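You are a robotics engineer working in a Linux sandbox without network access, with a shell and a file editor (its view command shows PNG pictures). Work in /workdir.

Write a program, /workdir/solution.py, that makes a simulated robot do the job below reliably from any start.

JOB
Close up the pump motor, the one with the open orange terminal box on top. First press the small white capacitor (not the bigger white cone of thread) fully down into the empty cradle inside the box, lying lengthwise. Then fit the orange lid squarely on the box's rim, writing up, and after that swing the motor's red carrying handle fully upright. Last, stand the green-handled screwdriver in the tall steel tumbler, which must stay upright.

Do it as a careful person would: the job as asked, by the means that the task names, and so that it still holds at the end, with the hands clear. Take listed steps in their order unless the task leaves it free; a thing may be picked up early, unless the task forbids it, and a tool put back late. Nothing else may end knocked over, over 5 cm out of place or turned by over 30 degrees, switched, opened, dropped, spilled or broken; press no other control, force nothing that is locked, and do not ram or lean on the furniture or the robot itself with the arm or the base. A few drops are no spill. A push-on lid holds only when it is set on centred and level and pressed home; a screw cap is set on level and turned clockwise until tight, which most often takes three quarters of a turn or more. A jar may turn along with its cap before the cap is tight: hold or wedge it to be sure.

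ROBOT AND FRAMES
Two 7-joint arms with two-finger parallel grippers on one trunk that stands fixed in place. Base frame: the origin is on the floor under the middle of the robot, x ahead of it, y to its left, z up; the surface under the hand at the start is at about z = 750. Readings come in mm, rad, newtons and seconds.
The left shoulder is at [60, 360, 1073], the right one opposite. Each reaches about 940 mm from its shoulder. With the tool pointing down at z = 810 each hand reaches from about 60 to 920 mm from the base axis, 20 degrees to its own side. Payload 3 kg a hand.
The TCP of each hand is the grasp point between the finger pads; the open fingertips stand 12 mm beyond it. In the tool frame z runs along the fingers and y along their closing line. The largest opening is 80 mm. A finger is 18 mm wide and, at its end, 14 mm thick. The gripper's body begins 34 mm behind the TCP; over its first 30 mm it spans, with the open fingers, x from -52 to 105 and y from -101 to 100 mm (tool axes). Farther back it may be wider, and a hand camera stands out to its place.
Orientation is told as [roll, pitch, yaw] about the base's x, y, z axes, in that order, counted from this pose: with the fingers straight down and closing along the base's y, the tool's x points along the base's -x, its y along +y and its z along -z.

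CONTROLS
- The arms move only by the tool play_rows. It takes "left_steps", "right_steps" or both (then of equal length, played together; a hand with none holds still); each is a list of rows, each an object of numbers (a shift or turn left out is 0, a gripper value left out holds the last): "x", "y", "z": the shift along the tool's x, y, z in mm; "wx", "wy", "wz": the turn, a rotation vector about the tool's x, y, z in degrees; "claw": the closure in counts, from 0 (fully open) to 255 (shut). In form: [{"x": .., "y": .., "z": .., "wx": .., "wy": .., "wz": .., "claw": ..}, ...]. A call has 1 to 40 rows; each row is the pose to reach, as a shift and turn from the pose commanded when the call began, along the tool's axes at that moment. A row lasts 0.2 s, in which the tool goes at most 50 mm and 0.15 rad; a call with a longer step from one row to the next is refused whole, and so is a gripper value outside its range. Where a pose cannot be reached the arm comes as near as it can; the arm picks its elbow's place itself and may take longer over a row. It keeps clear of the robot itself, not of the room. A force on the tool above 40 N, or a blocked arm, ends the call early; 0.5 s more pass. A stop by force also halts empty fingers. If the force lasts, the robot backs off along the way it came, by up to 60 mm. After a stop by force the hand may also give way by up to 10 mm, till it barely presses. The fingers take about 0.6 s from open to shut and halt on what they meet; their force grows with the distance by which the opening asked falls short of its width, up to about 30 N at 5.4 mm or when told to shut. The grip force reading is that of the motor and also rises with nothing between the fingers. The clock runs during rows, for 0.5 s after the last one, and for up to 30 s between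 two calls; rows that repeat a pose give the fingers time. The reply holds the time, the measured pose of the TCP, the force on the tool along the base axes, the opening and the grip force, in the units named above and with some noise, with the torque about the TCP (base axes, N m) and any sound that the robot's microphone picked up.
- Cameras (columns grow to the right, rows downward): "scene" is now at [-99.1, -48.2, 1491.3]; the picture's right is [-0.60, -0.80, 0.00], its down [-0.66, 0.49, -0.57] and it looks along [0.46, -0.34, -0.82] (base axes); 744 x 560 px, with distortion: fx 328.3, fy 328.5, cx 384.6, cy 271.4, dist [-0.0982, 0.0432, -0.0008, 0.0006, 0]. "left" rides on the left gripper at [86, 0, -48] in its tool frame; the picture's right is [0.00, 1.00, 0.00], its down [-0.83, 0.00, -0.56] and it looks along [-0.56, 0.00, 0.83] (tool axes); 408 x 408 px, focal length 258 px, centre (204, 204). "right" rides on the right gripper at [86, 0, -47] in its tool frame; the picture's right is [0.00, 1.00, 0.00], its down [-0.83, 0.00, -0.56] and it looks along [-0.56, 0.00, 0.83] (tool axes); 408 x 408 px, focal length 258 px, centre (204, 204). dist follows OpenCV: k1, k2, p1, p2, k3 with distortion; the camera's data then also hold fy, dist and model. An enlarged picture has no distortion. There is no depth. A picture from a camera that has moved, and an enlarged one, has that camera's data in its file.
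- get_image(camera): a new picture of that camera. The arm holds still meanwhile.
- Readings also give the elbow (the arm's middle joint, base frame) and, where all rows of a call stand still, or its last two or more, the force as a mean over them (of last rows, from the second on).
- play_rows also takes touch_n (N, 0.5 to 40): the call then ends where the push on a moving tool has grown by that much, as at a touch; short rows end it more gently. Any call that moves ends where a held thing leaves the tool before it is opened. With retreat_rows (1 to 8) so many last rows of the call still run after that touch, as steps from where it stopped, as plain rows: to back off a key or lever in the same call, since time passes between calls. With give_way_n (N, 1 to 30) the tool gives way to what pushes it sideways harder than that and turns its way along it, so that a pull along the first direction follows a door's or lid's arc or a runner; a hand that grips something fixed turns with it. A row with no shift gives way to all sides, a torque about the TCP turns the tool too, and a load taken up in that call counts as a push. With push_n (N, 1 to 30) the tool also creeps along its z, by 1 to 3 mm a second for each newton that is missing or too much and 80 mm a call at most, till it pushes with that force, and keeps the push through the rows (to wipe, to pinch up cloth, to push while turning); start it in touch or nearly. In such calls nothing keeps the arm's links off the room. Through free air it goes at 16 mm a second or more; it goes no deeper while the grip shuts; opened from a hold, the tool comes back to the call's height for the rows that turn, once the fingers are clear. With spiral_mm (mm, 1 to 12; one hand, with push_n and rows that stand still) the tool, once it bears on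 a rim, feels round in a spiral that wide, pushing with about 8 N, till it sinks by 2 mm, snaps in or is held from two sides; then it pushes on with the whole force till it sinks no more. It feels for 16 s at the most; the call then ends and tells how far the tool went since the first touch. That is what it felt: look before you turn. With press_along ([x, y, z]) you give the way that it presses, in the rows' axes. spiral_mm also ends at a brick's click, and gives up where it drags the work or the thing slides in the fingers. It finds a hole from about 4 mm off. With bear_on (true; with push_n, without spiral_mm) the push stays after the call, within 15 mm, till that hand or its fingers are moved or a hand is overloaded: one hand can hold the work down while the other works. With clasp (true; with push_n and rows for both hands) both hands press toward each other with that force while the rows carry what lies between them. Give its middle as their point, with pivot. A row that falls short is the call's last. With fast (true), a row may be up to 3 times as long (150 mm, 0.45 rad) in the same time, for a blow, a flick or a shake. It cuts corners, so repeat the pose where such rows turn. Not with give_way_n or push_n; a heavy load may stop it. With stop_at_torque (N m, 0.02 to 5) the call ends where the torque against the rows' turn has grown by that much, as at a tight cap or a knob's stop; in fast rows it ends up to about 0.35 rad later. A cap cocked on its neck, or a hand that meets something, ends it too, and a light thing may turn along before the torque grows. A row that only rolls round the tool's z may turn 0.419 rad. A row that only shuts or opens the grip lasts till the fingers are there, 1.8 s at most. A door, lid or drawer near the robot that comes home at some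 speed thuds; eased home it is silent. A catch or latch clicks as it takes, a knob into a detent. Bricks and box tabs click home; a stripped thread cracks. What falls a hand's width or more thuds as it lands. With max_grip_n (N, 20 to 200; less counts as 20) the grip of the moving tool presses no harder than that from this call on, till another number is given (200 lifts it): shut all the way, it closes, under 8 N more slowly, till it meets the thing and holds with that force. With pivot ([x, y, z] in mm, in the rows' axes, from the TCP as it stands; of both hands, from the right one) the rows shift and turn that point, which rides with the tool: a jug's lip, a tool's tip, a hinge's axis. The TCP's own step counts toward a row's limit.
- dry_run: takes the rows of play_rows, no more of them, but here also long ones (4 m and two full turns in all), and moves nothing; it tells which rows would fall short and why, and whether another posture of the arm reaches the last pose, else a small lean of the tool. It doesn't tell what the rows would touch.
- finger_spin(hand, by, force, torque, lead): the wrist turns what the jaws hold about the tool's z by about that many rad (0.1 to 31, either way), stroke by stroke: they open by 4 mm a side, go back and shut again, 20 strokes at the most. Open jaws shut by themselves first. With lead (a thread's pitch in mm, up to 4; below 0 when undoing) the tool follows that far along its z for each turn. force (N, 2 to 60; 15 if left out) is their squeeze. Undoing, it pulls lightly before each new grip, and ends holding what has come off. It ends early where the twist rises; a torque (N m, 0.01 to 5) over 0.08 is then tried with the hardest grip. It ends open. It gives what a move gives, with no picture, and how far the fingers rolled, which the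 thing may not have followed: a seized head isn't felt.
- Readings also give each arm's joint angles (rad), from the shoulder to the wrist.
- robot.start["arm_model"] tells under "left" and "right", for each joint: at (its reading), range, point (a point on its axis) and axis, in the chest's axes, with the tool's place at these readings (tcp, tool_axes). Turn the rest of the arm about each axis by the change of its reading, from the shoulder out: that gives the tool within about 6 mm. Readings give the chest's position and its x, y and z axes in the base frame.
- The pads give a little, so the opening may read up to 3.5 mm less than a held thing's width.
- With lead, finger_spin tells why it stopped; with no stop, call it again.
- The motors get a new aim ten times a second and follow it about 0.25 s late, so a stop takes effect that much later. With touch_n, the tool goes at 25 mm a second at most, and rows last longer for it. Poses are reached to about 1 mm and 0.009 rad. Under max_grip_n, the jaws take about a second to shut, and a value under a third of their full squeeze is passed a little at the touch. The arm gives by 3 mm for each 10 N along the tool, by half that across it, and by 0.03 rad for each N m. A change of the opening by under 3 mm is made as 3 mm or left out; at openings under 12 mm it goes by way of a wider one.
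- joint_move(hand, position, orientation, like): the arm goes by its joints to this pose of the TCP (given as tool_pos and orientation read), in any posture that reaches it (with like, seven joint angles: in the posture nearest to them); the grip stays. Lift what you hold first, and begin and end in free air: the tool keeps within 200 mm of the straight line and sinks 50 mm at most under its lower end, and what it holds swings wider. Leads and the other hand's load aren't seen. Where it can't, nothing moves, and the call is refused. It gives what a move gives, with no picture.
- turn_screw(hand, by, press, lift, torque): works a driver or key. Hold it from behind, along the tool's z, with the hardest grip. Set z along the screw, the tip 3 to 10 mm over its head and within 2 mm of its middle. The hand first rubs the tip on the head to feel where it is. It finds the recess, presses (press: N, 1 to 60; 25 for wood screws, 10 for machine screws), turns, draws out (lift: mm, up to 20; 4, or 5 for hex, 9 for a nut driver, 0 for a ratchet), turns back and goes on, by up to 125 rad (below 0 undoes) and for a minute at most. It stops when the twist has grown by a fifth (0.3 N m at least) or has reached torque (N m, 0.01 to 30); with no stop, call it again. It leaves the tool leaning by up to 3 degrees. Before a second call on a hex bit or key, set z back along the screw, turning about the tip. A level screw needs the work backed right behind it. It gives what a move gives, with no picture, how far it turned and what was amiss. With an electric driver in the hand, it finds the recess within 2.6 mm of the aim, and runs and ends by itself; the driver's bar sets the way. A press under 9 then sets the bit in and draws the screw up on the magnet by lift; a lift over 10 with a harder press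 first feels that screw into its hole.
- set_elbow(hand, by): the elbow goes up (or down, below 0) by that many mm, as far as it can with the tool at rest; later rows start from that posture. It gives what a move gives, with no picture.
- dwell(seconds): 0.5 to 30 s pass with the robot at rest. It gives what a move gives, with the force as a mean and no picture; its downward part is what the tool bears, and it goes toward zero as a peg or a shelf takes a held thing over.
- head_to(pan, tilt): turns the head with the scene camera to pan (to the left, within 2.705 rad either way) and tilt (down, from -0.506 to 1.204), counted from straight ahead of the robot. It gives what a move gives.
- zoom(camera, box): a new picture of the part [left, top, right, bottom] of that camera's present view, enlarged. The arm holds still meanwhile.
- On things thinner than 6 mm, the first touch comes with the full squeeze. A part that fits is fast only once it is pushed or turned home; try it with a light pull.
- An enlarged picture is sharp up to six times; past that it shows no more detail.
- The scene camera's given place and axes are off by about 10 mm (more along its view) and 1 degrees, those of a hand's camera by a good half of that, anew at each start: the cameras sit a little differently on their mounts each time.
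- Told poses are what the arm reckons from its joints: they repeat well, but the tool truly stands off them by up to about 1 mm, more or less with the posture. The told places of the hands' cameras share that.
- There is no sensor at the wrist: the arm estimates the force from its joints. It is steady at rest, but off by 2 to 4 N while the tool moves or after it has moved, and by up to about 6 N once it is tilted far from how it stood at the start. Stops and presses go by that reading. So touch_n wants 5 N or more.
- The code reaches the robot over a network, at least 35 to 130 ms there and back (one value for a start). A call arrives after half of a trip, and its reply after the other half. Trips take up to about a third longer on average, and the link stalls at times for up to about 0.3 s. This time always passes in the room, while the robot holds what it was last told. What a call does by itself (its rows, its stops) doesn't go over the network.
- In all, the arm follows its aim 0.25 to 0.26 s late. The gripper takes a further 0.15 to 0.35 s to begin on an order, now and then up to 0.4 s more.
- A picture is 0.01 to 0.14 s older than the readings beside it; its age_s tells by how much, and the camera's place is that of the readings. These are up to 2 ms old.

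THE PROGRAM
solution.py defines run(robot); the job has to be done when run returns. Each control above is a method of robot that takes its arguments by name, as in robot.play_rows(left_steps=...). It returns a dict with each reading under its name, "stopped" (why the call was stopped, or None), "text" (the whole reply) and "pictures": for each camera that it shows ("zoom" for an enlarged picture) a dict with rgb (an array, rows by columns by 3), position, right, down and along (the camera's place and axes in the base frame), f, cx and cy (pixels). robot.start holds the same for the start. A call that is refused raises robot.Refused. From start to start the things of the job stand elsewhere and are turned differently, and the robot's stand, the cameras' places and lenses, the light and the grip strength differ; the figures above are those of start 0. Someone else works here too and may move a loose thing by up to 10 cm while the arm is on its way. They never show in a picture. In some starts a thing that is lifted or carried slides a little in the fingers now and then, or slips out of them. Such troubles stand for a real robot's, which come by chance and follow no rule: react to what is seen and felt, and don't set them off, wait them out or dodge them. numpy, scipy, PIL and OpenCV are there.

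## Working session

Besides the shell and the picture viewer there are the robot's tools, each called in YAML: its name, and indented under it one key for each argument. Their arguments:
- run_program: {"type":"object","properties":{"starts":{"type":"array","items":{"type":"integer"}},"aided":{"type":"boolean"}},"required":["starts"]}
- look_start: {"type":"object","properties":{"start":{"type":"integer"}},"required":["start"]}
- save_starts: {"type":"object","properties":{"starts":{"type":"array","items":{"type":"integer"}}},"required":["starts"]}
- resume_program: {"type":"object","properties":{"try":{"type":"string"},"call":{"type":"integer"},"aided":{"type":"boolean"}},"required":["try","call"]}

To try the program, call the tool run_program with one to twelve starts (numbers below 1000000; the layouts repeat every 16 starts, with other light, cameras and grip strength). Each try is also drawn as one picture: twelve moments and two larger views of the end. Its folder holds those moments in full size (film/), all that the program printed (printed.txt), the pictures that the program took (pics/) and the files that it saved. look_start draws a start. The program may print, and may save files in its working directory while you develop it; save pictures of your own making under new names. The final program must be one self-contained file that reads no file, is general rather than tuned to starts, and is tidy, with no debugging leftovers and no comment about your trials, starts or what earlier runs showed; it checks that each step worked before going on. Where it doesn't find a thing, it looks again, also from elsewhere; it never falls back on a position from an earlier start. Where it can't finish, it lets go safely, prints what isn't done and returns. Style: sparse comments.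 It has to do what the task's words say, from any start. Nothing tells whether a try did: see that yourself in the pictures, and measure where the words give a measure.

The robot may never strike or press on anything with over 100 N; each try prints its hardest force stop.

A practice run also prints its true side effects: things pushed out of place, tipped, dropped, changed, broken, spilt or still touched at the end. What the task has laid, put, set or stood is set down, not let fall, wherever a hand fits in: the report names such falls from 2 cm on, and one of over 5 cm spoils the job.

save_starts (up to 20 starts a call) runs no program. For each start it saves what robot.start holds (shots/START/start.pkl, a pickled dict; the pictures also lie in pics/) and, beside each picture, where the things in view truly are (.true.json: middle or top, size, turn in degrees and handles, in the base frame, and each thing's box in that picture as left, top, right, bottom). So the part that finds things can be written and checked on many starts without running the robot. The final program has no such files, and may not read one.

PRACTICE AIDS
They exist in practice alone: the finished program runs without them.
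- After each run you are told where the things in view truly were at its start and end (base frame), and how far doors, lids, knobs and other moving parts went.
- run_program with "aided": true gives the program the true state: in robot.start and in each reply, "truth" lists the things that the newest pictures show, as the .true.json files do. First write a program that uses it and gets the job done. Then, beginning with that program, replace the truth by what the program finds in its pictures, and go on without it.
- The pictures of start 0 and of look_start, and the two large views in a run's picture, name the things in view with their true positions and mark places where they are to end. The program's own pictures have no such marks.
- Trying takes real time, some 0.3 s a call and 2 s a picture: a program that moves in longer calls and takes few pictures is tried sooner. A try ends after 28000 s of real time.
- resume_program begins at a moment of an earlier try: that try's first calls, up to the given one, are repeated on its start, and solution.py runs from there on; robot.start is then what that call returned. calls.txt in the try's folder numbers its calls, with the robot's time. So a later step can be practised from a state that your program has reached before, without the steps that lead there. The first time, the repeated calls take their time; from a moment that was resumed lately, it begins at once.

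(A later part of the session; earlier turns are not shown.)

```bash
cd /workdir; cat src/p6_plan.py src/p7_look.py
```

```text
# ---------------------------------------------------------------- choosing grips

def crowding(gap, wanted=14):
    return max(0.0, wanted - gap) ** 2 / 10


def hand_gap(option, cloud, least):
    if min(option['arm'].slack(*pose) for leg in option['legs'] for pose in leg) < 0:
        return -math.inf
    gap = 30
    _, first, *rest = option['legs'][0]
    for pose in [first] + densify(first, rest, 35, 0.2):
        gap = min(gap, clearance(*pose, option['width'], cloud))
        if gap < least:
            break
    return gap


def link_gap(option, tree):
    arm = option['arm']
    plan = arm.plan(option['legs'])
    if plan is None:
        return -math.inf
    return min((np.minimum(tree.query(balls)[0], balls[:, 2] - TABLE - 50) - radii).min()
               for balls, radii in map(arm.chain.links, plan[1]))


def choose(options, cloud, least=3):
    """The cheapest option that is in reach and clear of the cloud, or None.

    An option is a dict with arm, cost, width and legs (lists of poses that the hand passes on straight lines).
    Narrow gaps add to the cost; they are only measured for options that come to the head of the queue.
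    """
    queue = sorted((option['cost'], n, 0, option) for n, option in enumerate(options))
    tree, tries = cKDTree(cloud), collections.Counter()
    while queue:
        cost, n, stage, option = heapq.heappop(queue)
        if stage == 2:
            return option
        stance = option['arm'].side, b''.join(leg[-1][1].round(3).tobytes() for leg in option['legs'])
        if tries[stance] >= 2 or len(tries) >= 150:
            continue
        if stage == 0:
            gap = hand_gap(option, cloud, least)
            if gap >= least:
                heapq.heappush(queue, (cost + crowding(gap), n, 1, option))
        else:
            tries[stance] += 1
            gap = link_gap(option, tree)
            if gap >= 4:
                heapq.heappush(queue, (cost + crowding(gap, 60) / 40, n, 2, option))
    return None


def capacitor_grips(arms, motor, centre, yaw):
    """By its two ends, so that the terminals come to face the contacts."""
    for arm, side, pitch in itertools.product(arms, (90, -90), (0, 12, 25, -12)):
        lean = pitch if abs(pitch) < 20 else 0
        R, placed = tool(yaw + side, pitch), tool(motor.yaw + side, lean)
        p, over = centre + 5 * UP, motor.at(0, -14, 0)
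        yield dict(arm=arm, cost=abs(pitch) / 3 + norm(p - arm.shoulder) / 200, width=80, side=side, pitch=lean,
                   legs=[[(p + 75 * UP, R), (p, R)], [(over + 60 * UP, placed), (over, placed)]])


def lid_grips(arms, motor, centre, yaw):
    """By the raised tab at one end, with the lid pointing away from the camera."""
    for arm, end, way, pitch in itertools.product(arms, (0, 180), (0, 180), (0, 10, -10)):
        R, placed = tool(yaw + end, pitch), tool(motor.yaw + way, pitch)
        p = centre + 20.5 * UP - (48 + abs(pitch) / 8) * heading(yaw + end)
        over = motor.at(0, 0, 19) - 48 * heading(motor.yaw + way)
        yield dict(arm=arm, cost=abs(pitch) + norm(p - arm.shoulder) / 200 + way / 900, width=68, yaw=yaw + end,
                   legs=[[(p + 70 * UP, R), (p, R)], [(over + 60 * UP, placed), (over, placed)]])


def lid_twists(arms, motor, centre, yaw, cloud):
    """Two fingertips on its top turn the lid till the hand has room at one of its ends."""
    away = unit(unit((centre - motor.centre) * [1, 1, 0]) + 0.4 * EX)
    for angle, slide in itertools.product((25, -25, 40, -40, 55, -55, 70, -70), (0, 12, 24)):
        moved = centre + slide * away
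        room = max(clearance(*o['legs'][0][1], 68, cloud) for o in lid_grips(arms[:1], motor, moved, yaw + angle)
                   if o['cost'] < 9)
        sweep = min(np.linalg.norm((cloud - moved)[cloud[:, 2] < TABLE + 45, :2], axis=1), default=99) - 62
        if room < 8:
            continue
        for arm, start in itertools.product(arms, range(0, 360, 15)):
            p, q = centre + (LID_TOP + 12) * UP + 8 * away, moved + (LID_TOP + 12) * UP + 8 * away
            leg = [(p + 50 * UP, tool(start)), (p, tool(start)), (q, tool(start + angle * 0.2)),
                   (q, tool(start + angle * 1.1))]
            cost = abs(angle) / 20 + slide / 8 + crowding(room, 22) + crowding(sweep, 6) + norm(p - arm.shoulder) / 200
            yield dict(arm=arm, cost=cost, width=36, legs=[leg])


def lid_pinches(arms, motor, centre, yaw):
    """The upturned lid by a wall, to hold it out to the other hand, which takes it by a tab."""
    walls, meeting = ((0, 40, 0), (0, -40, 0), (-52, 0, 90)), np.array([motor.centre[0] + 110, 0, CRUISE + 95])
    for arm, (x, y, across), end, flip, pitch in itertools.product(arms, walls, (0, 180), (0, 180), (0, -15, 15)):
        own, taking = tool(yaw + end), tool(0, 0, math.copysign(90, arm.shoulder[1]))
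        p, R = centre + own @ [x, y, 10], tool(yaw + end + across + flip, pitch)
        change = taking @ turn(EX, 180) @ own.T
        shown, Q = meeting + change @ (p - centre - own @ [49, 0, 16]), change @ R
        cost = abs(pitch) / 3 + across / 30 + 3 * Q[0, 0] + 3 + norm(p - arm.shoulder) / 200
        yield dict(arm=arm, cost=cost, width=28, meeting=(meeting, taking),
                   legs=[[(p + 70 * UP, R), (p, R)], [(shown, Q), (shown - 60 * Q[:, 2], Q)]])


def handle_pose(motor, angle, grip):
    """The tool on the handle's bar; it turns less than the handle, which rolls between the pads."""
    tilt = grip['tilt'] - (HANDLE_FOLDED - angle) * 0.6
    R = motor.axes @ turn(EX, -tilt) @ tool(grip['side'], grip['pitch'])
    return motor.bar(angle, grip['u']) - 3 * R[:, 2], R


def handle_grips(arms, motor):
    pitches = (0, 15, 30, 45, 55, -15, -30)
    for arm, side, pitch, tilt, u in itertools.product(arms, (0, 180), pitches, (48, 52, 58, 66), (26, 31, 0)):
        grip = dict(side=side, pitch=pitch, tilt=tilt, u=u)
        swing = [handle_pose(motor, angle, grip) for angle in np.linspace(motor.handle, 0, 6)]
        p, R = swing[0]
        yield dict(grip, arm=arm, cost=abs(pitch) / 12 + abs(tilt - 52) / 10 + crowding(arm.slack(p, R), 15),
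                   width=18, legs=[[(p - 55 * R[:, 2], R)] + swing])


def tumbler_cloud(centre):
    return drum_cloud(TUMBLER_RADIUS, 0, TUMBLER_HEIGHT)[:, ::-1] + [centre[0], centre[1], TABLE]


def standing_poses(arm, tip, along, tumbler, watcher):
    """Ways to stand the driver, whose tip and axis are given in the tool frame.

    It leans on one finger, which lowers it onto the rim as the hand opens.
    """
    across = unit(np.cross(EY, along))
    own = np.c_[along, across, np.cross(along, across)]
    entry = np.array([tumbler[0], tumbler[1], TABLE + TUMBLER_HEIGHT])
    for azimuth, side in itertools.product(range(0, 360, 15), (90, -90)):
        level = heading(azimuth) * math.copysign(1, across[2])
        upright = np.c_[-UP, level, np.cross(-UP, level)] @ own.T
        R = turn(heading(azimuth + side + 90), 15) @ upright
        p = entry + (TUMBLER_FLOOR - TUMBLER_HEIGHT) * UP - 12 * heading(azimuth + side) - R @ tip
        leg = [(entry + 35 * UP - upright @ tip, upright), (entry - 45 * UP - upright @ tip, upright),
               (p + 8 * UP, R), (p, R), (p - 55 * R[:, 2], R)]
        cramp = max(0, arm.slack(*leg[-1]) - CRAMPED + 50) / 15
        screened = max(0, abs(abs(wrap(azimuth - bearing(watcher - entry))) - 75) - 25) / 2
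        cost = abs(wrap(azimuth - bearing(tumbler - arm.shoulder))) / 40 + cramp + screened
        yield dict(arm=arm, cost=cost, width=60, legs=[leg])


def driver_grips(arms, centre, yaw, wires):
    """Across the handle near its butt, clear of wires; the shaft is drawn out backward before it is lifted."""
    along = heading(yaw)
    tip = centre + DRIVER_TIP * along
    stances = [(0, -10), (0, 0), (0, -18), (180, 20), (180, 30)]
    beside = (wires - centre) @ turn(UP, yaw)
    for arm, (flip, pitch), roll, back, draw in itertools.product(arms, stances, (0, 4, 8), (14, 6, -2), (65, 30)):
        inward = heading(bearing(arm.shoulder - centre))
        outward = -math.copysign(1, inward @ heading(yaw + flip + 90))
        R = tool(yaw + flip, pitch, roll * outward)
        p = centre - back * along
        p[2] = TABLE + max(1 + fingertip_depth(R, 34), 6.5 - 12 * R[2, 2])
        p = p + R[:, 1] * [1, 1, 0] * ((centre - p) @ R[:, 1])
        tipped = turn(heading(yaw + 90), 8)
        lifted = tip + 2 * UP + tipped @ (p - tip)
        drawn = lifted - draw * along + inward * draw / 4
        leg = [(p + 70 * UP, R), (p, R), (lifted, tipped @ R), (drawn, tipped @ R),
               (drawn + 110 * UP + 20 * inward - 15 * along, tipped @ R)]
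        trodden = np.abs(beside[np.abs(beside[:, 0] - (p + 12 * R[:, 2] - centre) @ along) < 10, 1])
        tangle = ((trodden < 19).sum() + (trodden < 31).sum()) / 8
        cost = roll ** 2 / 25 + abs(pitch + 10) / 12 + (14 - back) / 4 + (65 - draw) / 4 + tangle
        yield dict(arm=arm, cost=cost + crowding(arm.slack(p, R), 8), width=34, legs=[leg])


def best_slack(grips):
    return max(min(grip['arm'].slack(*pose) for pose in grip['legs'][0]) for grip in grips)


def driver_rakes(arms, centre, yaw, distance):
    """The outer finger pulls the handle nearer: from behind it or, at full stretch, pressed on its top."""
    along = heading(yaw)
    depths = ((7, 3, 0), (12, 2, 1), (17, 0, 5), (21, None, 9))
    for arm, way, pitch, roll in itertools.product(arms, range(0, 180, 10), range(-25, 26, 5), range(-21, 22, 3)):
        R = tool(way, pitch, roll)
        out = heading(yaw + 90) * math.copysign(1, heading(yaw + 90) @ (centre - arm.shoulder))
        if abs(R[:, 1] @ out) < 0.6 or R[:, 2] @ out < 0 or arm.slack(centre + 25 * UP - 45 * out, R) < 0:
            continue
        outward = R[:, 1] * np.sign(R[:, 1] @ out)
        for width, (height, margin, penalty) in itertools.product((80, 60, 40), depths):
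            finger = lattice([-9, 0, 9], [-7, 0, 7], np.linspace(-12, 12, 9)) @ R.T + (width / 2 + 7) * outward
            corner = finger[np.argmin(finger[:, 2] + 1e-3 * np.abs(finger @ along))]
            lift = height - DRIVER_AXIS - corner[2]
            if lift + DRIVER_AXIS - fingertip_depth(R, width) < 6:
                continue
            beside = finger[finger[:, 2] + lift < GRIP_RADIUS]
            behind = np.sqrt(np.maximum(GRIP_RADIUS ** 2 - (beside[:, 2] + lift) ** 2, 0)) - beside @ out
            across = -1 - corner @ out if margin is None else behind.max() + margin
            for back in (18, 6, -6):
                p = centre + lift * UP + across * out - (back + corner @ along) * along
                if not 2 < arm.slack(p, R) < 45:
                    continue
                cost = penalty + (abs(pitch) + abs(roll) + abs(back)) / 12 + 8 * (1 - outward @ out)
                closing = min(width - 28, 1.5 * distance)
                for flip in (0, 180):
                    Q = R @ turn(UP, flip)
                    yield dict(arm=arm, cost=cost + crowding(arm.slack(p, R), 8), width=width, on_top=margin is None,
                               closing=closing, pull=closing / 2 * outward - (distance + (margin or 0)) * out,
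                               legs=[[(p + 50 * UP - 8 * out, Q), (p, Q)]])


# ---------------------------------------------------------------- looking

def view_pose(target, distance, yaw, slant=0, aside=15):
    """The camera looks at the target from above, over the tops of the fingers."""
    R = tool(yaw, CAMERA_TILT - aside - slant)
    toward = UP * math.cos(math.radians(slant)) - heading(yaw) * math.sin(math.radians(slant))
    return target + distance * toward - R @ CAMERA_AT, R


def zoom_box(pixels, size):
    low, high = pixels.min(0), pixels.max(0)
    span = size * min(1, max(((high - low) / size).max(), 1 / 6))
    corner = np.clip((low + high - span) / 2, 0, size - span)
    return [int(v) for v in np.r_[corner, corner + span]]


Kind = collections.namedtuple('Kind', 'name spots least see extent paint body share', defaults=[None] * 5)
CAPACITOR = Kind('capacitor', capacitor_spots, 0.3, see_capacitor, (-38, 44, 24, 44), paleness, CAPACITOR_BODY, 0.55)
LID = Kind('lid', lid_spots, 0.12, see_lid, (-66, 66, 54, 42), redness, LID_BODY, 0.35)
DRIVER = Kind('screwdriver', driver_spots, 0.1, see_driver, (-44, 62, 22, 34), greenness, DRIVER_BODY, 0.5)
TUMBLER = Kind('tumbler', tumbler_spots, 0.3, see_tumbler, (-50, 50, 50, 140))
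BOX = Kind('terminal box', box_spots, 0.12)


def clutter_round(pictures, kind, thing, motor):
    cloud = clutter_cloud(pictures, thing.centre)
    q, (back, front, side, top) = (cloud - thing.centre) @ turn(UP, thing.yaw), kind.extent
    own = (q[:, 0] > back) & (q[:, 0] < front) & (np.abs(q[:, 1]) < side) & (cloud[:, 2] < TABLE + top)
    return cloud[~own & ~motor.covers(cloud)]


class Station:
    """The robot at the bench: one arm works while the other stays parked."""

    def __init__(self, robot):
        self.robot, self.state = robot, dict(robot.start)
        self.arms = [Arm(robot, side, self.state) for side in ('left', 'right')]
        self.active, self.motor, self.scene = None, None, None

    def other(self, arm):
        return self.arms[1 - self.arms.index(arm)]

    def free_arm(self):
        return min(self.arms, key=lambda arm: (bool(arm.load), arm is not self.active))

    def park(self, arm):
        """Out of the way; with a load, over the bench."""
        if arm.load:
            arm.park(self.motor.centre + [40, math.copysign(560, arm.shoulder[1]), 165])
        else:
            arm.park(arm.berth)

    def use(self, arm):
        for other in self.arms:
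            if other is not arm:
                self.park(other)
        self.active = arm
        return arm

    def snap(self, arm, target=None, radius=None):
        p, R = arm.pose
        if target is None:
            return Picture(self.robot.get_image(camera=arm.side)['pictures'][arm.side], R, arm.mount)
        q = (target - p) @ R - CAMERA_AT
        data = self.robot.start['pictures'][arm.side]
        scale, size = data['f'] / (q @ CAMERA_ALONG), np.array(np.shape(data['rgb'])[1::-1])
        middle = size / 2 + scale * np.array([q[1], q @ np.cross(CAMERA_ALONG, EY)])
        box = zoom_box(middle + np.array([[-1], [1]]) * radius * scale, size)
        return Picture(self.robot.zoom(camera=arm.side, box=box)['pictures']['zoom'], R, arm.mount)

    def watch(self, arm, target, radius):
        """A view from the side, by a parked hand."""
        arm.travel(arm.berth, tool(bearing(target - arm.berth), -35))
        return self.snap(arm, target, radius)

    def try_over(self, target, distance, arm=None, yaw=None, slant=0, sidestep=0, beside=0):
        """Bring a hand camera over the target, with room for a step to each side. Gives the arm, or None."""
        arms = [arm] if arm else [a for a in self.arms if not a.load]
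        arms.sort(key=lambda a: norm(a.shoulder - target) - 120 * (a is self.active))
        for extra, arm in itertools.product((0, 15, 30), arms):
            first = arm.yaw if yaw is None else yaw
            for change in sorted(range(-160, 181, 20), key=abs):
                p, R = view_pose(target, distance, first + change, slant + extra)
                p = p + beside * R[:, 1]
                p[2] = max(p[2], CRUISE - 15 + max(0, -(arm.carried @ R[2]).min()))
                leg = [(q, R) for q in [p] + self.sidesteps(arm, p, sidestep)]
                if 10 < arm.slack(p, R) < CRAMPED and arm.plan([leg], ways=1):
                    self.use(arm).travel(p, R)
                    return arm
        return None

    def go_over(self, *args, **options):
        arm = self.try_over(*args, **options)
        if arm is None:
            raise Failed('no camera can be brought there')
        return arm

    @staticmethod
    def sidesteps(arm, p, length):
        return [p + length * heading(bearing(arm.shoulder - p) + side) for side in (45, -45)]

    def scene_views(self):
        self.use(None)
        if self.scene is None:
            self.state.update(self.robot.head_to(pan=0.0, tilt=0.8))
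            self.scene = Picture(self.robot.get_image(camera='scene')['pictures']['scene'])
        for y in (0, -440, 440):
            pixels = self.scene.project(lattice([300, 1020], [y - 300, y + 300], [TABLE, TABLE + 120]))
            box = zoom_box(pixels, np.array(self.scene.rgb.shape[1::-1]))
            yield Picture(self.robot.zoom(camera='scene', box=box)['pictures']['zoom']), np.array([650, y, TABLE]), 370

    def hand_views(self):
        for x, y in ((480, -420), (780, -380), (780, -40), (480, 0), (480, 400), (780, 340)):
            centre = np.array([x, y, TABLE])
            arm = self.try_over(centre, 480)
            if arm:
                yield self.snap(arm, centre, 270), centre, 240

    def guesses(self, kind, hint):
        """Places worth a close look: the hint, then what the scene camera shows, then what a sweep shows."""
        if hint is not None:
            yield hint
        for views in (self.scene_views, self.hand_views):
            spots = [(score - self.remoteness(thing.centre), thing.centre) for view in views()
                     for score, thing in kind.spots(*view) if score > kind.least and not self.hidden(view[0], thing)]
            tried = []
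            for score, centre in sorted(spots, key=lambda spot: -spot[0]):
                if score > 0 and len(tried) < 7 and all(norm(centre - other) > 70 for other in tried):
                    tried.append(centre)
                    yield centre

    def remoteness(self, point):
        return max(0, min(norm((point - arm.shoulder)[:2]) for arm in self.arms) - 760) / 400

    def hidden(self, picture, thing):
        behind = picture.on_plane(picture.project(thing.centre[None]), RIM - 15)
        return self.motor is not None and self.motor.covers(behind, 0)[0]

    def find(self, kind, hint=None):
        """Where the thing is, a cloud of all else round it, and a picture from above."""
        if any(arm.twisted for arm in self.arms):
            self.use(None)
        for guess in self.guesses(kind, hint):
            for _ in range(3):
                arm = self.try_over(guess * [1, 1, 0] + TABLE * UP, 370, sidestep=45)
                thing = arm and kind.see(self.snap(arm, guess, 150), guess, 140)
                if thing is None or norm((thing.centre - guess)[:2]) < 45:
                    break
                guess = thing.centre
            if thing is None:
                continue
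            pictures = [self.snap(arm)]
            if self.hidden(pictures[0], thing):
                continue
            for p in self.sidesteps(arm, arm.aim[0], 45):
                arm.move(p)
                pictures.append(self.snap(arm))
            if kind is TUMBLER and not all(see_tumbler(picture, thing.centre, 43) for picture in pictures):
                continue
            return thing, clutter_round(pictures, kind, thing, self.motor), pictures[0]
        raise Failed(f'the {kind.name} is not to be seen')

    def survey(self):
        for guess in self.guesses(BOX, None):
            arm = self.try_over(guess, 300)
            pattern = arm and see_box(self.snap(arm, guess, 130), guess, 125)
            if pattern and self.measure_box(*pattern[:2]):
                return
        raise Failed('the terminal box is not to be seen')

    def measure_box(self, middle, yaw):
        """Its place, and the mounts of the hand cameras against it. False if the views don't agree."""
        sources = [self.box_views(arm, middle, yaw) for arm in self.arms]
        first = self.arms.index(self.active)
        views = [view for n in (first, 1 - first) for view in itertools.islice(sources[n], 3)]
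        while min(sum(view[0] == n for view in views) for n in (0, 1)) >= 2:
            mounts, centre, way, misses = calibrate(views, middle, yaw)
            if misses.max() < 8:
                self.arms[0].mount, self.arms[1].mount = mounts
                self.motor = Motor(centre, way)
                return True
            views += itertools.islice(sources[views.pop(misses.argmax())[0]], 1)
        return False

    def box_views(self, arm, middle, yaw):
        way = -np.sign(arm.shoulder[1])
        stations = ((0, 200, 28), (85, 280, 25), (170, 200, 0), (120, 240, 12), (40, 320, 0), (0, 260, 10))
        for change, distance, slant in stations:
            if self.try_over(middle, distance, arm, bearing(middle - arm.shoulder) + way * change, slant):
                picture = self.snap(arm, middle, 95)
                pattern = hole_pattern(picture, middle, 85, 0.1)
                if pattern and norm(pattern[0] - middle) < 30 and abs(wrap(pattern[1] - yaw, 180)) < 6:
                    yield self.arms.index(arm), picture, facing(pattern, yaw)[2]

    def sight_holes(self, arm, z):
        """Middle and heading of the four holes, of the box or of the lid on it, or None."""
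        motor = self.motor
        for change, distance, slant in ((0, 200, 0), (30, 260, 15), (-30, 330, 0)):
            self.go_over(motor.centre, distance, arm, arm.yaw + change, slant)
            picture = self.snap(arm, motor.centre, distance * 0.5)
            pattern = hole_pattern(picture, [*motor.centre[:2], z], distance * 0.45, 0.04)
            if pattern:
                return Thing(*facing(pattern, motor.yaw)[:2])
        return None

    def sight_box(self, arm):
        box = self.sight_holes(arm, self.motor.centre[2])
        if box is None:
            raise Failed('the terminal box is not to be seen')
        self.motor.place(*box)
```

```bash
cd /workdir; ls runs/040_start224 runs/040_start224/film; cat dev/tr.sh; grep -n "slipped\|not standing\|stand \|hand\|recheck" runs/040_start224/printed.txt | head -50; wc -l runs/040_start224/trace.txt
```

```text
runs/040_start224:
calls.txt
film
film.png
joints.txt
p004_scene_views.pkl
p005_scene_views.pkl
p006_scene_views.pkl
p007_scene_views.pkl
p009_survey.pkl
p011_box_views.pkl
p013_box_views.pkl
p015_box_views.pkl
p019_box_views.pkl
p021_box_views.pkl
p023_box_views.pkl
p025_scene_views.pkl
p026_scene_views.pkl
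p027_scene_views.pkl
p029_find.pkl
p030_find.pkl
p032_find.pkl
p034_find.pkl
p037_recheck.pkl
p044_sight_holes.pkl
p046_capacitor_slide.pkl
p052_capacitor_in_box.pkl
p065_capacitor_in_box.pkl
p067_scene_views.pkl
p068_scene_views.pkl
p069_scene_views.pkl
p071_find.pkl
p072_find.pkl
p074_find.pkl
p076_find.pkl
p079_recheck.pkl
p087_sight_holes.pkl
p093_sight_holes.pkl
p103_sight_holes.pkl
p106_scene_views.pkl
p107_scene_views.pkl
p108_scene_views.pkl
p111_find.pkl
p112_find.pkl
p114_find.pkl
p116_find.pkl
p118_sight_handle.pkl
p120_sight_handle.pkl
p130_sight_handle.pkl
p132_sight_handle.pkl
p134_scene_views.pkl
p135_scene_views.pkl
p136_scene_views.pkl
p138_find.pkl
p139_find.pkl
p141_find.pkl
p143_find.pkl
p145_find.pkl
p146_find.pkl
p148_find.pkl
p150_find.pkl
p152_recheck.pkl
p160_driver_stands.pkl
p162_driver_stands.pkl
p164_find.pkl
p165_find.pkl
p167_find.pkl
p169_find.pkl
p171_find.pkl
p172_find.pkl
p174_find.pkl
p176_find.pkl
p178_recheck.pkl
p185_sight_tumbler.pkl
p188_watch.pkl
p197_driver_stands.pkl
p199_driver_stands.pkl
p202_driver_stands.pkl
p204_driver_stands.pkl
p206_find.pkl
p208_scene_views.pkl
p209_scene_views.pkl
p210_scene_views.pkl
p212_find.pkl
p214_find.pkl
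p217_find.pkl
p219_find.pkl
p221_find.pkl
p224_find.pkl
p226_find.pkl
p228_find.pkl
p229_find.pkl
p231_find.pkl
p233_find.pkl
p235_find.pkl
p237_find.pkl
p239_hand_views.pkl
p241_hand_views.pkl
p243_hand_views.pkl
p245_hand_views.pkl
p249_hand_views.pkl
p251_hand_views.pkl
p253_find.pkl
p257_find.pkl
p260_find.pkl
p262_find.pkl
p264_find.pkl
p266_find.pkl
p269_find.pkl
p272_driver_stands.pkl
p274_driver_stands.pkl
p276_find.pkl
p278_scene_views.pkl
p279_scene_views.pkl
p280_scene_views.pkl
p282_find.pkl
p284_find.pkl
p287_find.pkl
p289_find.pkl
p291_find.pkl
p294_find.pkl
p296_find.pkl
p298_find.pkl
p300_find.pkl
p301_find.pkl
p303_find.pkl
p305_find.pkl
p307_hand_views.pkl
p309_hand_views.pkl
p311_hand_views.pkl
p313_hand_views.pkl
p317_hand_views.pkl
p319_hand_views.pkl
p324_find.pkl
p327_find.pkl
p329_find.pkl
p331_find.pkl
p333_find.pkl
p336_find.pkl
p339_find.pkl
pics
printed.txt
solution.py
trace.txt

runs/040_start224/film:
00_0s.png
01_23s.png
02_53s.png
03_80s.png
04_105s.png
05_141s.png
06_190s.png
07_238s.png
08_308s.png
09_383s.png
10_477s.png
11_593s.png
#!/bin/sh
# tr.sh run from to
awk -v a="$2" -v b="${3:-zzzz}" 'index($0,a){f=1} f&&index($0,b){exit} f' /workdir/runs/$1*/trace.txt | grep -v -E "^[0-9]+ [0-9]+s [lr] [0-9]+  .* o [0-9.]+ $" | sed -E 's/stopped in row ([0-9]+) \((left|right) hand\): (the force on the tool cha[a-z]* ?)?/STOP\1 /; s/\.0([],])/\1/g; s/, /,/g' | cut -c1-190
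1:stand_driver: it slipped out of the fingers
2:stand_driver: the screwdriver is not standing in the tumbler
287 runs/040_start224/trace.txt
```

```bash
cd /workdir; awk '$1>=150 && $1<=206 || $1 !~ /^[0-9]+$/' runs/040_start224/trace.txt | sed -n '/^15[0-9] /,$p' | cut -c1-220 | head -70; cat dev/v.py
```

```text
151 254s r 15  [748.5, -170.7, 837.4] F [-0.5, 0.0, -1.2] o 33.5 
# recheck 0.90 [ 1.7 -1.4  0. ] 0.0
153 256s r 2  [750.2, -172.2, 798.6] F [0.4, 0.6, -0.4] o 33.5 
154 258s r 7 {'touch_n': 6} [750.4, -172.4, 767.7] F [-0.3, -0.1, -0.9] o 33.5 
155 259s r 1  [750.2, -172.5, 767.5] F [-0.2, -0.2, -0.8] o 22.9 
156 262s r 40 {'touch_n': 12} [739.6, -133.9, 791.4] F [-1.8, 0.4, -0.6] o 0.0 stopped in row 14 (right hand): the held thing left the tool
# stand_driver: it slipped out of the fingers
> withdraw
157 263s r 1  [739.7, -133.9, 791.3] F [-1.5, -0.1, -0.8] o 9.9 
158 266s r 9 {'touch_n': 15} [740.2, -126.1, 835.9] F [0.0, -0.2, -0.8] o 9.9 
> stand_driver
159 271s r 25  [381.8, -571.2, 1070.2] F [-1.3, -0.7, 1.5] o 9.9 
161 274s r 7  [382.4, -489.6, 1080.0] F [-0.4, -1.2, -1.4] o 9.9 
# stand overlap 0.00
> find tumbler
163 276s r 7  [382.9, -571.4, 1046.4] F [-1.4, 0.1, 0.8] o 9.9 
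166 277s r 2  [339.3, -580.1, 1046.3] F [-1.6, -0.4, 1.3] o 9.9 
168 278s r 2  [373.9, -527.1, 1046.8] F [-0.2, 1.7, -0.9] o 9.9 
< find ([383.9, -502.7, 864.0], 0.0, 422) cpu 0.3
> find screwdriver
170 283s r 17  [748.1, -250.0, 1046.6] F [-1.5, -0.9, 0.3] o 9.9 
173 284s r 2  [721.3, -286.9, 1046.5] F [-0.5, -0.3, -0.2] o 9.9 
175 285s r 2  [711.8, -224.3, 1046.1] F [-0.9, 0.0, 0.1] o 9.9 
< find ([741.3, -153.9, 760.5], 269.5, 3461) cpu 0.4
choose right cost 11.5 gap 23 links 50 slack 63 yaw -90 [-0.   -0.31 -0.95] [741.3, -155.9, 767.9] cpu 0.0
> take_driver
177 289s r 13  [740.8, -155.8, 837.8] F [-0.3, 0.4, -0.1] o 34.1 
# recheck 0.73 [ 1.4 -4.9  0. ] -0.5
179 290s r 2  [742.7, -160.7, 798.8] F [-0.9, -0.2, -1.0] o 34.1 
180 292s r 7 {'touch_n': 6} [742.9, -160.3, 768.4] F [-2.9, 1.7, 2.4] o 34.3 
181 294s r 1  [742.6, -161.1, 768.6] F [-2.0, 1.8, 2.2] o 23.4 
182 302s r 40 {'touch_n': 12} [709.1, -94.3, 893.4] F [-0.6, -0.1, -0.6] o 23.1 
183 303s r 1 {'touch_n': 12} [709.0, -93.4, 898.3] F [0.4, 1.0, -0.9] o 22.6 
> sight_tumbler
184 308s r 22  [462.9, -568.8, 1089.8] F [-1.0, 0.1, -2.5] o 22.1 
< sight_tumbler [382.3, -504.5, 864.0] cpu 0.1
> lower_driver
choose right cost 2.9 gap 20 links 90 slack 458 yaw -135 [ 0.67  0.67 -0.31] [377.0, -509.8, 953.1] cpu 0.0
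186 313s r 17  [377.4, -510.4, 1033.1] F [-1.5, -1.7, -2.6] o 21.6 
187 317s l 18  [330.0, 640.1, 1137.2] F [0.5, -1.0, 1.0] o 39.5 
# in hand [5. 0. 0.] 0.90 [ 5.6 -1.   4.8] share 0.81
189 325s r 36 {'touch_n': 6} [383.9, -533.2, 880.5] F [-1.2, -0.8, -0.4] o 21.3 stopped in row 36 (right hand): the force on the tool change
# stand True [ 0.58129083 -0.08914644  0.48506995]
190 326s r 1  [383.8, -533.4, 880.8] F [-1.8, -1.2, 0.2] o 26.5 
191 327s r 1  [383.6, -533.8, 881.3] F [-1.7, -1.3, 0.5] o 34.3 
192 328s r 1  [383.6, -534.2, 881.2] F [-1.1, -2.3, 3.9] o 44.2 
193 330s r 1  [383.4, -534.1, 881.4] F [-1.0, -1.4, 0.7] o 60.3 
194 332s r 5  [349.0, -573.3, 896.5] F [-1.9, -1.5, -0.8] o 60.3 
195 joint_move left [-0.766, -0.536, -0.033, 2.428, -0.017, 1.244, -0.791] 
196 338s r 15  [328.2, -541.9, 1069.9] F [-1.4, -0.3, -0.3] o 60.3 
198 340s r 7  [396.5, -494.7, 1080.0] F [0.6, 1.0, 0.1] o 60.3 
# stand_driver: the screwdriver is not standing in the tumbler
> withdraw
200 341s r 1  [396.4, -494.7, 1079.9] F [0.6, 1.0, 0.1] o 65.3 
> stand_driver
201 343s r 7  [328.5, -541.2, 1070.1] F [-1.5, 1.0, -0.6] o 65.3 
203 346s r 7  [396.5, -495.4, 1079.8] F [-1.1, -0.9, -1.2] o 65.3 
> find tumbler
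205 348s r 7  [328.0, -540.6, 1045.8] F [0.9, -0.8, -0.9] o 65.3 
# stand_driver: the tumbler is not to be seen
> withdraw
> stand_driver
> find tumbler
# stand_driver: the tumbler is not to be seen
> withdraw
> stand_driver
# stand_driver: no camera can be brought there
> withdraw
> stand_driver
# stand_driver: no camera can be brought there
exec(open('/workdir/dev/lib.py').read())
ims=[]
for a in sys.argv[3:]:
    D,ns=a.split(':')
    for n in ns.split(','):
        p=pic(D,int(n)); s=int(sys.argv[2]); im=cv2.resize(p.rgb,(s,s*p.rgb.shape[0]//p.rgb.shape[1]),interpolation=cv2.INTER_AREA); cv2.putText(im,n,(3,14),0,0.5,(255,255,0)); ims.append(im)
show(ims,int(sys.argv[1]))
```

View /workdir/runs/040_start224/film.png

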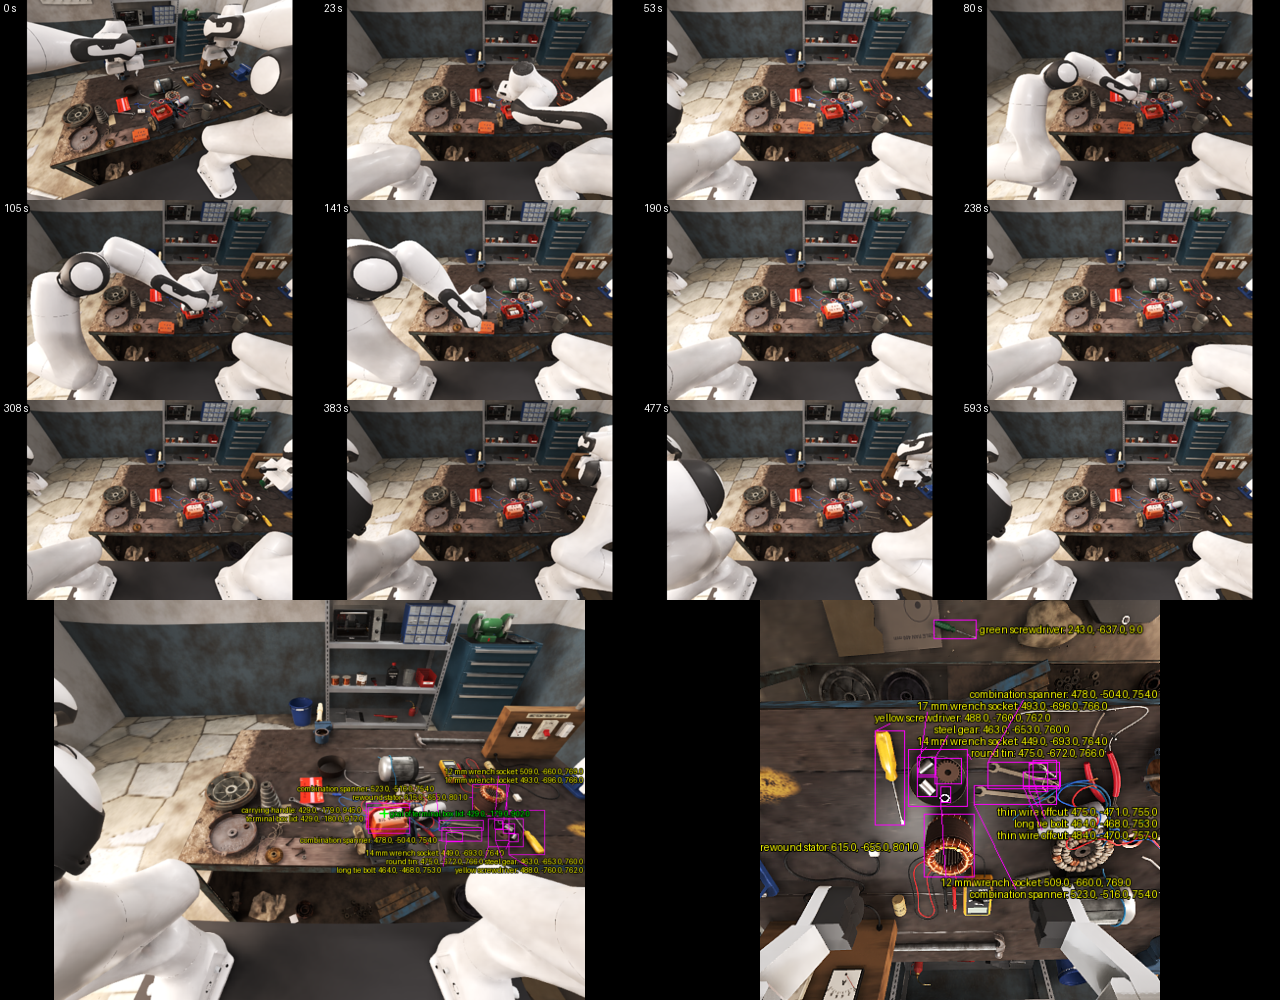

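```bash
cd /workdir; python dev/v.py 3 420 040_start224:164,185,188,197,199,206; grep -n "^19[0-9] \|^18[5-9] " runs/040_start224/calls.txt | cut -c1-400; grep -n "" runs/040_start224/joints.txt | sed -n '1,3p'
```

```text
185:185 308.5 s zoom
186:186 312.6 s play_rows
187:187 316.8 s play_rows
188:188 316.9 s zoom
189:189 324.7 s play_rows
190:190 326.3 s play_rows
191:191 327.3 s play_rows
192:192 328.3 s play_rows
193:193 329.9 s play_rows
194:194 331.6 s play_rows
195:195 334.4 s joint_move
196:196 338.1 s play_rows
197:197 338.2 s zoom
198:198 340.2 s play_rows
199:199 340.3 s zoom
1:1 left 0.061 -0.724 -0.695 2.402 -0.449 1.36 -0.396 329.8 640.4 1136.7 0.0 0.0 0.0
2:2 right -0.492 -0.553 -0.264 2.423 -0.143 1.26 -0.674 329.7 -640.2 1137.1 0.0 0.0 0.0
3:8 right -0.145 -0.171 0.468 2.049 0.176 1.569 0.278 467.7 -183.1 1129.1 0.0 0.337 -0.002
```

View /workdir/pics/v.png

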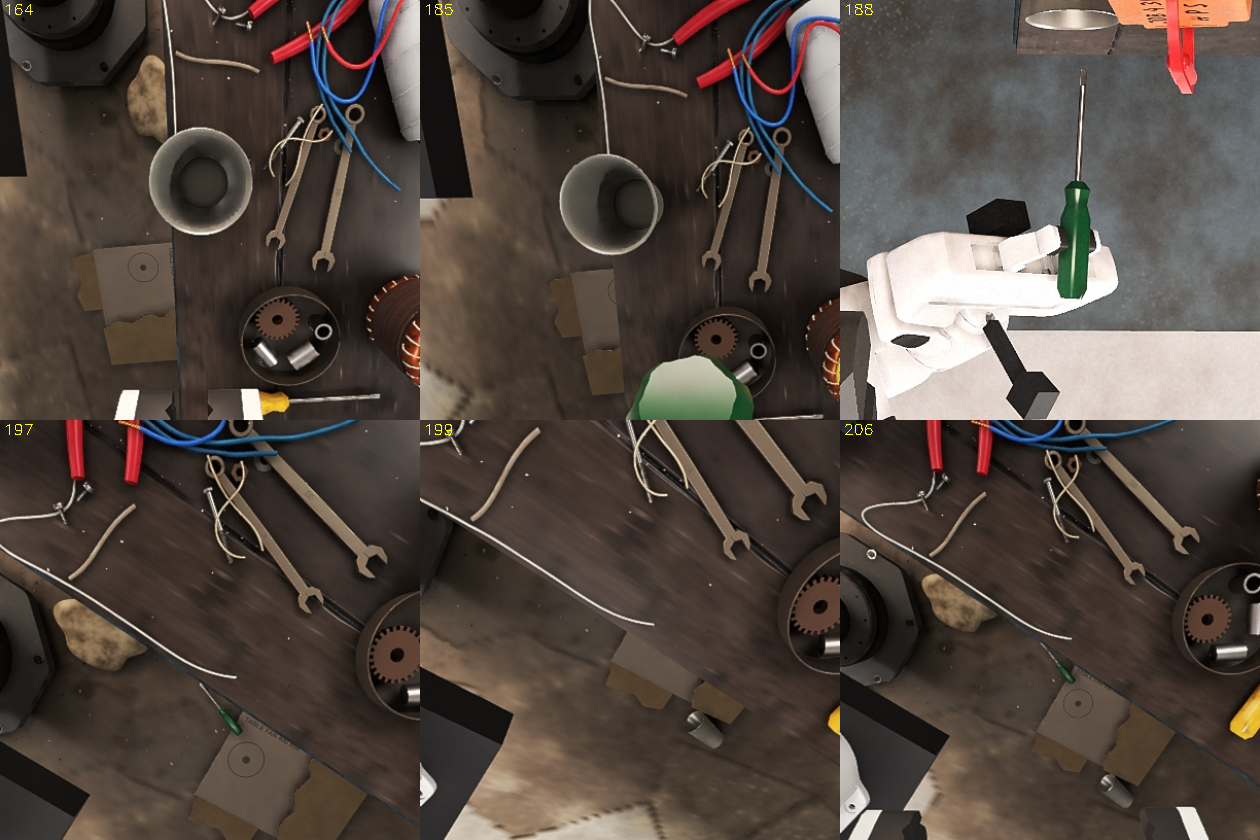

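```bash
cd /workdir; sed -n '/lid off/,$p' runs/040_start235/trace.txt | cut -c1-200 | grep -v -E "^[0-9]+ [0-9]+s [lr] [12]  .* o [0-9.]+ $" | head -130; ls runs/040_start235 | grep pkl | tail -60 | tr '\n' ' '
```

```text
# lid off [-1.7 -0.4  0. ] askew -0.1
125 215s l 11  [577.7, -127.8, 988.2] F [-0.2, -0.6, 0.1] o 40.0 
127 218s l 10 {'touch_n': 6} [579.0, -127.9, 940.9] F [-0.2, -0.2, 0.2] o 40.0 stopped in row 10 (left hand): the force on the tool changed
128 220s l 3 {'push_n': 8} [578.7, -128.0, 940.6] F [0.0, 0.5, 8.0] o 40.3 
129 224s l 20 {'push_n': 8} [580.4, -132.6, 939.0] F [-1.6, 5.8, 6.8] o 40.0 
# lid height 1.0
131 227s l 7 {'push_n': 22} [580.0, -134.2, 938.8] F [-4.5, 7.7, 23.4] o 39.8 
132 228s l 3  [580.4, -134.2, 966.4] F [-1.3, 0.0, -1.7] o 40.0 
133 231s l 12  [547.1, -186.7, 1028.1] F [0.3, -1.4, -0.4] o 40.0 
# lid off [0.8 0.  0. ] askew -0.0
> ready_driver
> find screwdriver
135 236s l 23  [330.6, 640.9, 1136.1] F [-0.7, -0.4, -1.2] o 40.0 
139 243s r 24  [789.7, -163.6, 1056.0] F [-0.1, -0.6, 1.2] o 80.1 
140 245s r 4  [829.8, -121.6, 1047.7] F [0.7, 0.0, 0.9] o 80.1 
< find ([899.4, -136.1, 760.5], 270.5, 2819) cpu 1.9
choose None cpu 0.0
choose None cpu 0.0
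> rake_driver
choose right cost 11.7 gap 14 links 31 slack 6 yaw 91 [ 0.15  0.17 -0.97] [856.9, -135.3, 778.0] cpu 0.8
147 253s r 20  [848.3, -134.6, 828.7] F [1.7, 0.9, 1.2] o 80.1 
# recheck 0.78 [-0.3  0.2  0. ] -0.4
150 256s r 5 {'touch_n': 6} [857.1, -135.1, 776.8] F [0.8, -0.2, 6.1] o 80.1 
# rake -44.373891376530196 [ 856.57336946 -135.16361745  777.95841155] [ 857.1 -135.1  776.8] True
151 257s r 3 {'push_n': 6} [857.1, -135.1, 776.8] F [0.7, -0.2, 5.9] o 80.1 
159 268s r 6  [847.7, -135.4, 806.5] F [1.4, -0.2, -1.3] o 38.5 
> find screwdriver
160 273s r 23  [835.6, -125.9, 1043.8] F [0.8, 0.6, -1.3] o 38.5 
< find ([872.6, -135.7, 760.5], 275.8, 2752) cpu 0.4
choose None cpu 0.0
choose None cpu 0.0
> rake_driver
choose right cost 7.3 gap 13 links 47 slack 8 yaw 101 [ 0.05  0.27 -0.96] [841.6, -142.3, 776.7] cpu 2.0
168 284s r 20  [832.8, -142.9, 825.2] F [0.8, 1.0, 1.4] o 79.9 
# recheck 0.74 [-0.3  0.   0. ] -0.4
171 287s r 4 {'touch_n': 6} [841.0, -142.5, 776.1] F [2.7, 0.5, 2.3] o 79.9 
# rake -18.55162987059657 [ 841.34036178 -142.25013865  776.66308494] [ 841.  -142.5  776.1] False
179 298s r 6  [832.5, -141.1, 808.1] F [2.2, -0.3, -0.6] o 38.1 
> find screwdriver
180 302s r 16  [821.7, -95.0, 1046.4] F [0.3, 0.4, 2.1] o 38.1 
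< find ([841.1, -142.5, 760.5], 288.0, 2022) cpu 0.4
choose None cpu 0.4
choose right cost 7.4 gap 10 links 19 slack 13 yaw -72 [ 0.13  0.04 -0.99] [840.7, -144.7, 768.4] cpu 0.3
choose None cpu 0.1
> swing_handle
choose right cost 4.6 gap 8 links 72 slack 51 yaw -107 [-0.6   0.72 -0.35] [660.4, -147.1, 856.7] cpu 0.3
187 314s r 40  [695.7, -183.8, 1065.3] F [3.6, -0.1, 0.0] o 27.1 
188 316s r 8  [693.1, -186.3, 875.9] F [4.1, -1.2, 0.2] o 27.1 
190 319s r 5 {'touch_n': 6} [660.1, -147.7, 856.7] F [3.8, -2.4, 0.3] o 27.1 
192 323s r 13 {'touch_n': 18} [663.7, -146.8, 894.1] F [3.8, -2.0, -6.7] o 15.6 
194 326s r 5  [688.6, -183.7, 918.8] F [3.9, 0.4, -0.4] o 29.7 
> find screwdriver
195 330s r 15  [833.7, -207.3, 1046.3] F [2.3, -0.1, -0.3] o 29.7 
< find ([840.5, -142.1, 760.5], 287.8, 3569) cpu 0.3
choose None cpu 0.2
choose right cost 5.4 gap 14 links 16 slack 14 yaw -72 [ 0.13  0.04 -0.99] [837.6, -136.7, 768.4] cpu 0.2
choose left cost 2.5 gap 11 links 116 slack 20 yaw -69 [-0.41 -0.59 -0.7 ] [663.1, -137.4, 893.5] cpu 0.1
> take_driver
202 336s r 12  [837.4, -136.6, 838.2] F [1.4, 0.4, 0.5] o 33.9 
# recheck 0.84 [ 1.3 -1.8  0. ] -0.3
205 339s r 7 {'touch_n': 6} [839.1, -138.1, 768.1] F [2.0, 0.1, 3.7] o 33.9 
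207 349s r 40 {'touch_n': 12} [781.8, -75.6, 890.1] F [2.7, -0.2, -2.3] o 22.4 
208 350s r 2 {'touch_n': 12} [780.8, -74.1, 899.9] F [1.6, 0.0, -1.4] o 22.4 
> raise_handle
209 356s r 27  [619.4, -689.2, 1067.5] F [1.6, 1.0, -0.3] o 22.4 
210 362s l 25  [605.4, 42.4, 1114.0] F [0.0, -1.0, -1.1] o 40.0 
211 364s l 8  [673.2, -106.3, 1107.4] F [-0.3, -1.0, -1.8] o 40.0 
213 367s l 15  [544.8, -112.5, 1107.5] F [-0.1, -0.2, -0.5] o 40.0 
# handle angle 83.0
> swing_handle
choose left cost 2.5 gap 11 links 116 slack 21 yaw -69 [-0.4  -0.59 -0.7 ] [663.0, -137.5, 894.9] cpu 0.1
215 373s l 24  [652.7, -107.2, 1045.8] F [0.5, 2.2, -3.9] o 34.1 
216 376s l 11  [685.3, -105.1, 932.8] F [0.3, 3.1, -1.4] o 34.1 
218 378s l 5 {'touch_n': 6} [662.8, -137.6, 894.4] F [0.1, 2.9, -1.0] o 34.1 
220 383s l 20 {'touch_n': 18} [645.5, -140.2, 936.3] F [4.2, 0.1, -5.6] o 16.5 stopped in row 12 (left hand): the force on the tool changed
222 386s l 5  [650.3, -113.2, 978.8] F [-0.3, 1.6, -1.1] o 30.6 
223 391s l 21  [673.8, -106.3, 1107.3] F [-0.2, -0.4, -1.8] o 30.6 
225 394s l 15  [545.7, -112.0, 1108.0] F [-0.3, -0.2, -1.4] o 30.6 
# handle angle 52.0
> swing_handle
choose left cost 2.0 gap 12 links 152 slack 14 yaw -76 [-0.32 -0.33 -0.89] [647.6, -146.3, 934.9] cpu 0.1
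227 400s l 25  [638.3, -123.7, 1027.5] F [-0.8, 0.9, -1.2] o 39.6 
228 402s l 8  [665.7, -128.2, 983.1] F [-0.6, 2.7, -2.1] o 39.6 
230 405s l 5 {'touch_n': 6} [647.6, -145.9, 934.6] F [0.4, 0.7, -0.9] o 39.6 
232 409s l 13 {'touch_n': 18} [593.6, -156.7, 967.2] F [0.3, 1.9, 2.3] o 14.7 
233 412s l 11 {'touch_n': 9} [583.6, -158.6, 968.0] F [6.6, 1.0, 3.7] o 14.5 
235 415s l 5  [569.2, -148.2, 1012.7] F [-1.5, 0.1, -1.5] o 30.6 
236 419s l 18  [672.7, -106.1, 1107.2] F [0.3, 0.2, -1.0] o 30.6 
238 423s l 15  [544.1, -112.5, 1107.0] F [-0.6, 0.9, -1.2] o 30.6 
# handle angle 0.0
> stand_driver
> find tumbler
240 432s l 40  [335.5, 621.5, 1136.8] F [-1.7, -0.8, -0.9] o 30.6 
241 433s l 3  [330.1, 639.7, 1136.9] F [-1.3, -0.1, -1.5] o 30.6 
245 441s l 33  [460.3, -343.4, 1038.5] F [0.3, 0.2, -3.2] o 30.6 
< find ([532.9, -405.0, 864.0], 0.0, 809) cpu 1.1
> sight_tumbler
252 449s l 25  [330.7, 639.6, 1137.6] F [-0.4, -0.6, -1.1] o 30.6 
253 452s r 14  [596.8, -325.0, 1090.1] F [3.1, -1.7, 1.3] o 22.0 
< sight_tumbler [535.1, -404.9, 864.0] cpu 0.1
> lower_driver
choose right cost 1.3 gap 15 links 36 slack 406 yaw -135 [ 0.71  0.71 -0.  ] [529.5, -410.5, 961.1] cpu 0.1
255 459s r 30  [528.5, -410.4, 1040.8] F [-0.5, 1.4, -1.7] o 22.0 
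256 463s l 18  [330.6, 640.1, 1137.5] F [0.5, 2.7, -0.8] o 30.6 
# in hand [ 0.  4. -6.] 0.85 [ 0.5  2.  -0.4] share 0.79
258 470s r 34 {'touch_n': 6} [546.0, -428.8, 891.6] F [-0.2, 2.1, -1.4] o 20.0 stopped in row 34 (right hand): the force on the tool change
# stand True [-0.29236424 -0.12821195 -2.23658851]
263 476s r 5  [507.0, -467.9, 892.1] F [0.7, 3.2, -1.4] o 60.1 
264 481s r 19  [478.8, -438.5, 1070.4] F [1.5, 0.2, -0.2] o 60.1 
266 483s r 7  [550.1, -396.7, 1080.2] F [1.4, 0.2, 0.6] o 60.1 
# stand overlap 0.87
268 489s r 25  [339.1, -630.4, 1134.4] F [0.6, 1.0, 0.6] o 60.1 
269 490s r 3  [330.2, -640.5, 1136.6] F [2.1, 1.0, 2.0] o 60.1 
# calls 269 time 490
p067_scene_views.pkl p068_scene_views.pkl p070_find.pkl p071_find.pkl p073_find.pkl p075_find.pkl p077_recheck.pkl p083_find.pkl p084_find.pkl p086_find.pkl p088_find.pkl p090_recheck.pkl p100_capacitor_in_box.pkl p103_find.pkl p104_find.pkl p106_find.pkl p108_find.pkl p110_recheck.pkl p118_sight_holes.pkl p124_sight_holes.pkl p134_sight_holes.pkl p136_scene_views.pkl p137_scene_views.pkl p138_scene_views.pkl p141_find.pkl p142_find.pkl p144_find.pkl p146_find.pkl p148_recheck.pkl p162_find.pkl p163_find.pkl p165_find.pkl p167_find.pkl p169_recheck.pkl p181_find.pkl p182_find.pkl p184_find.pkl p186_find.pkl p196_find.pkl p197_find.pkl p199_find.pkl p201_find.pkl p203_recheck.pkl p212_sight_handle.pkl p214_sight_handle.pkl p224_sight_handle.pkl p226_sight_handle.pkl p237_sight_handle.pkl p239_sight_handle.pkl p242_scene_views.pkl p243_scene_views.pkl p244_scene_views.pkl p246_find.pkl p247_find.pkl p249_find.pkl p251_find.pkl p254_sight_tumbler.pkl p257_watch.pkl p265_driver_stands.pkl p267_driver_stands.pkl 
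```

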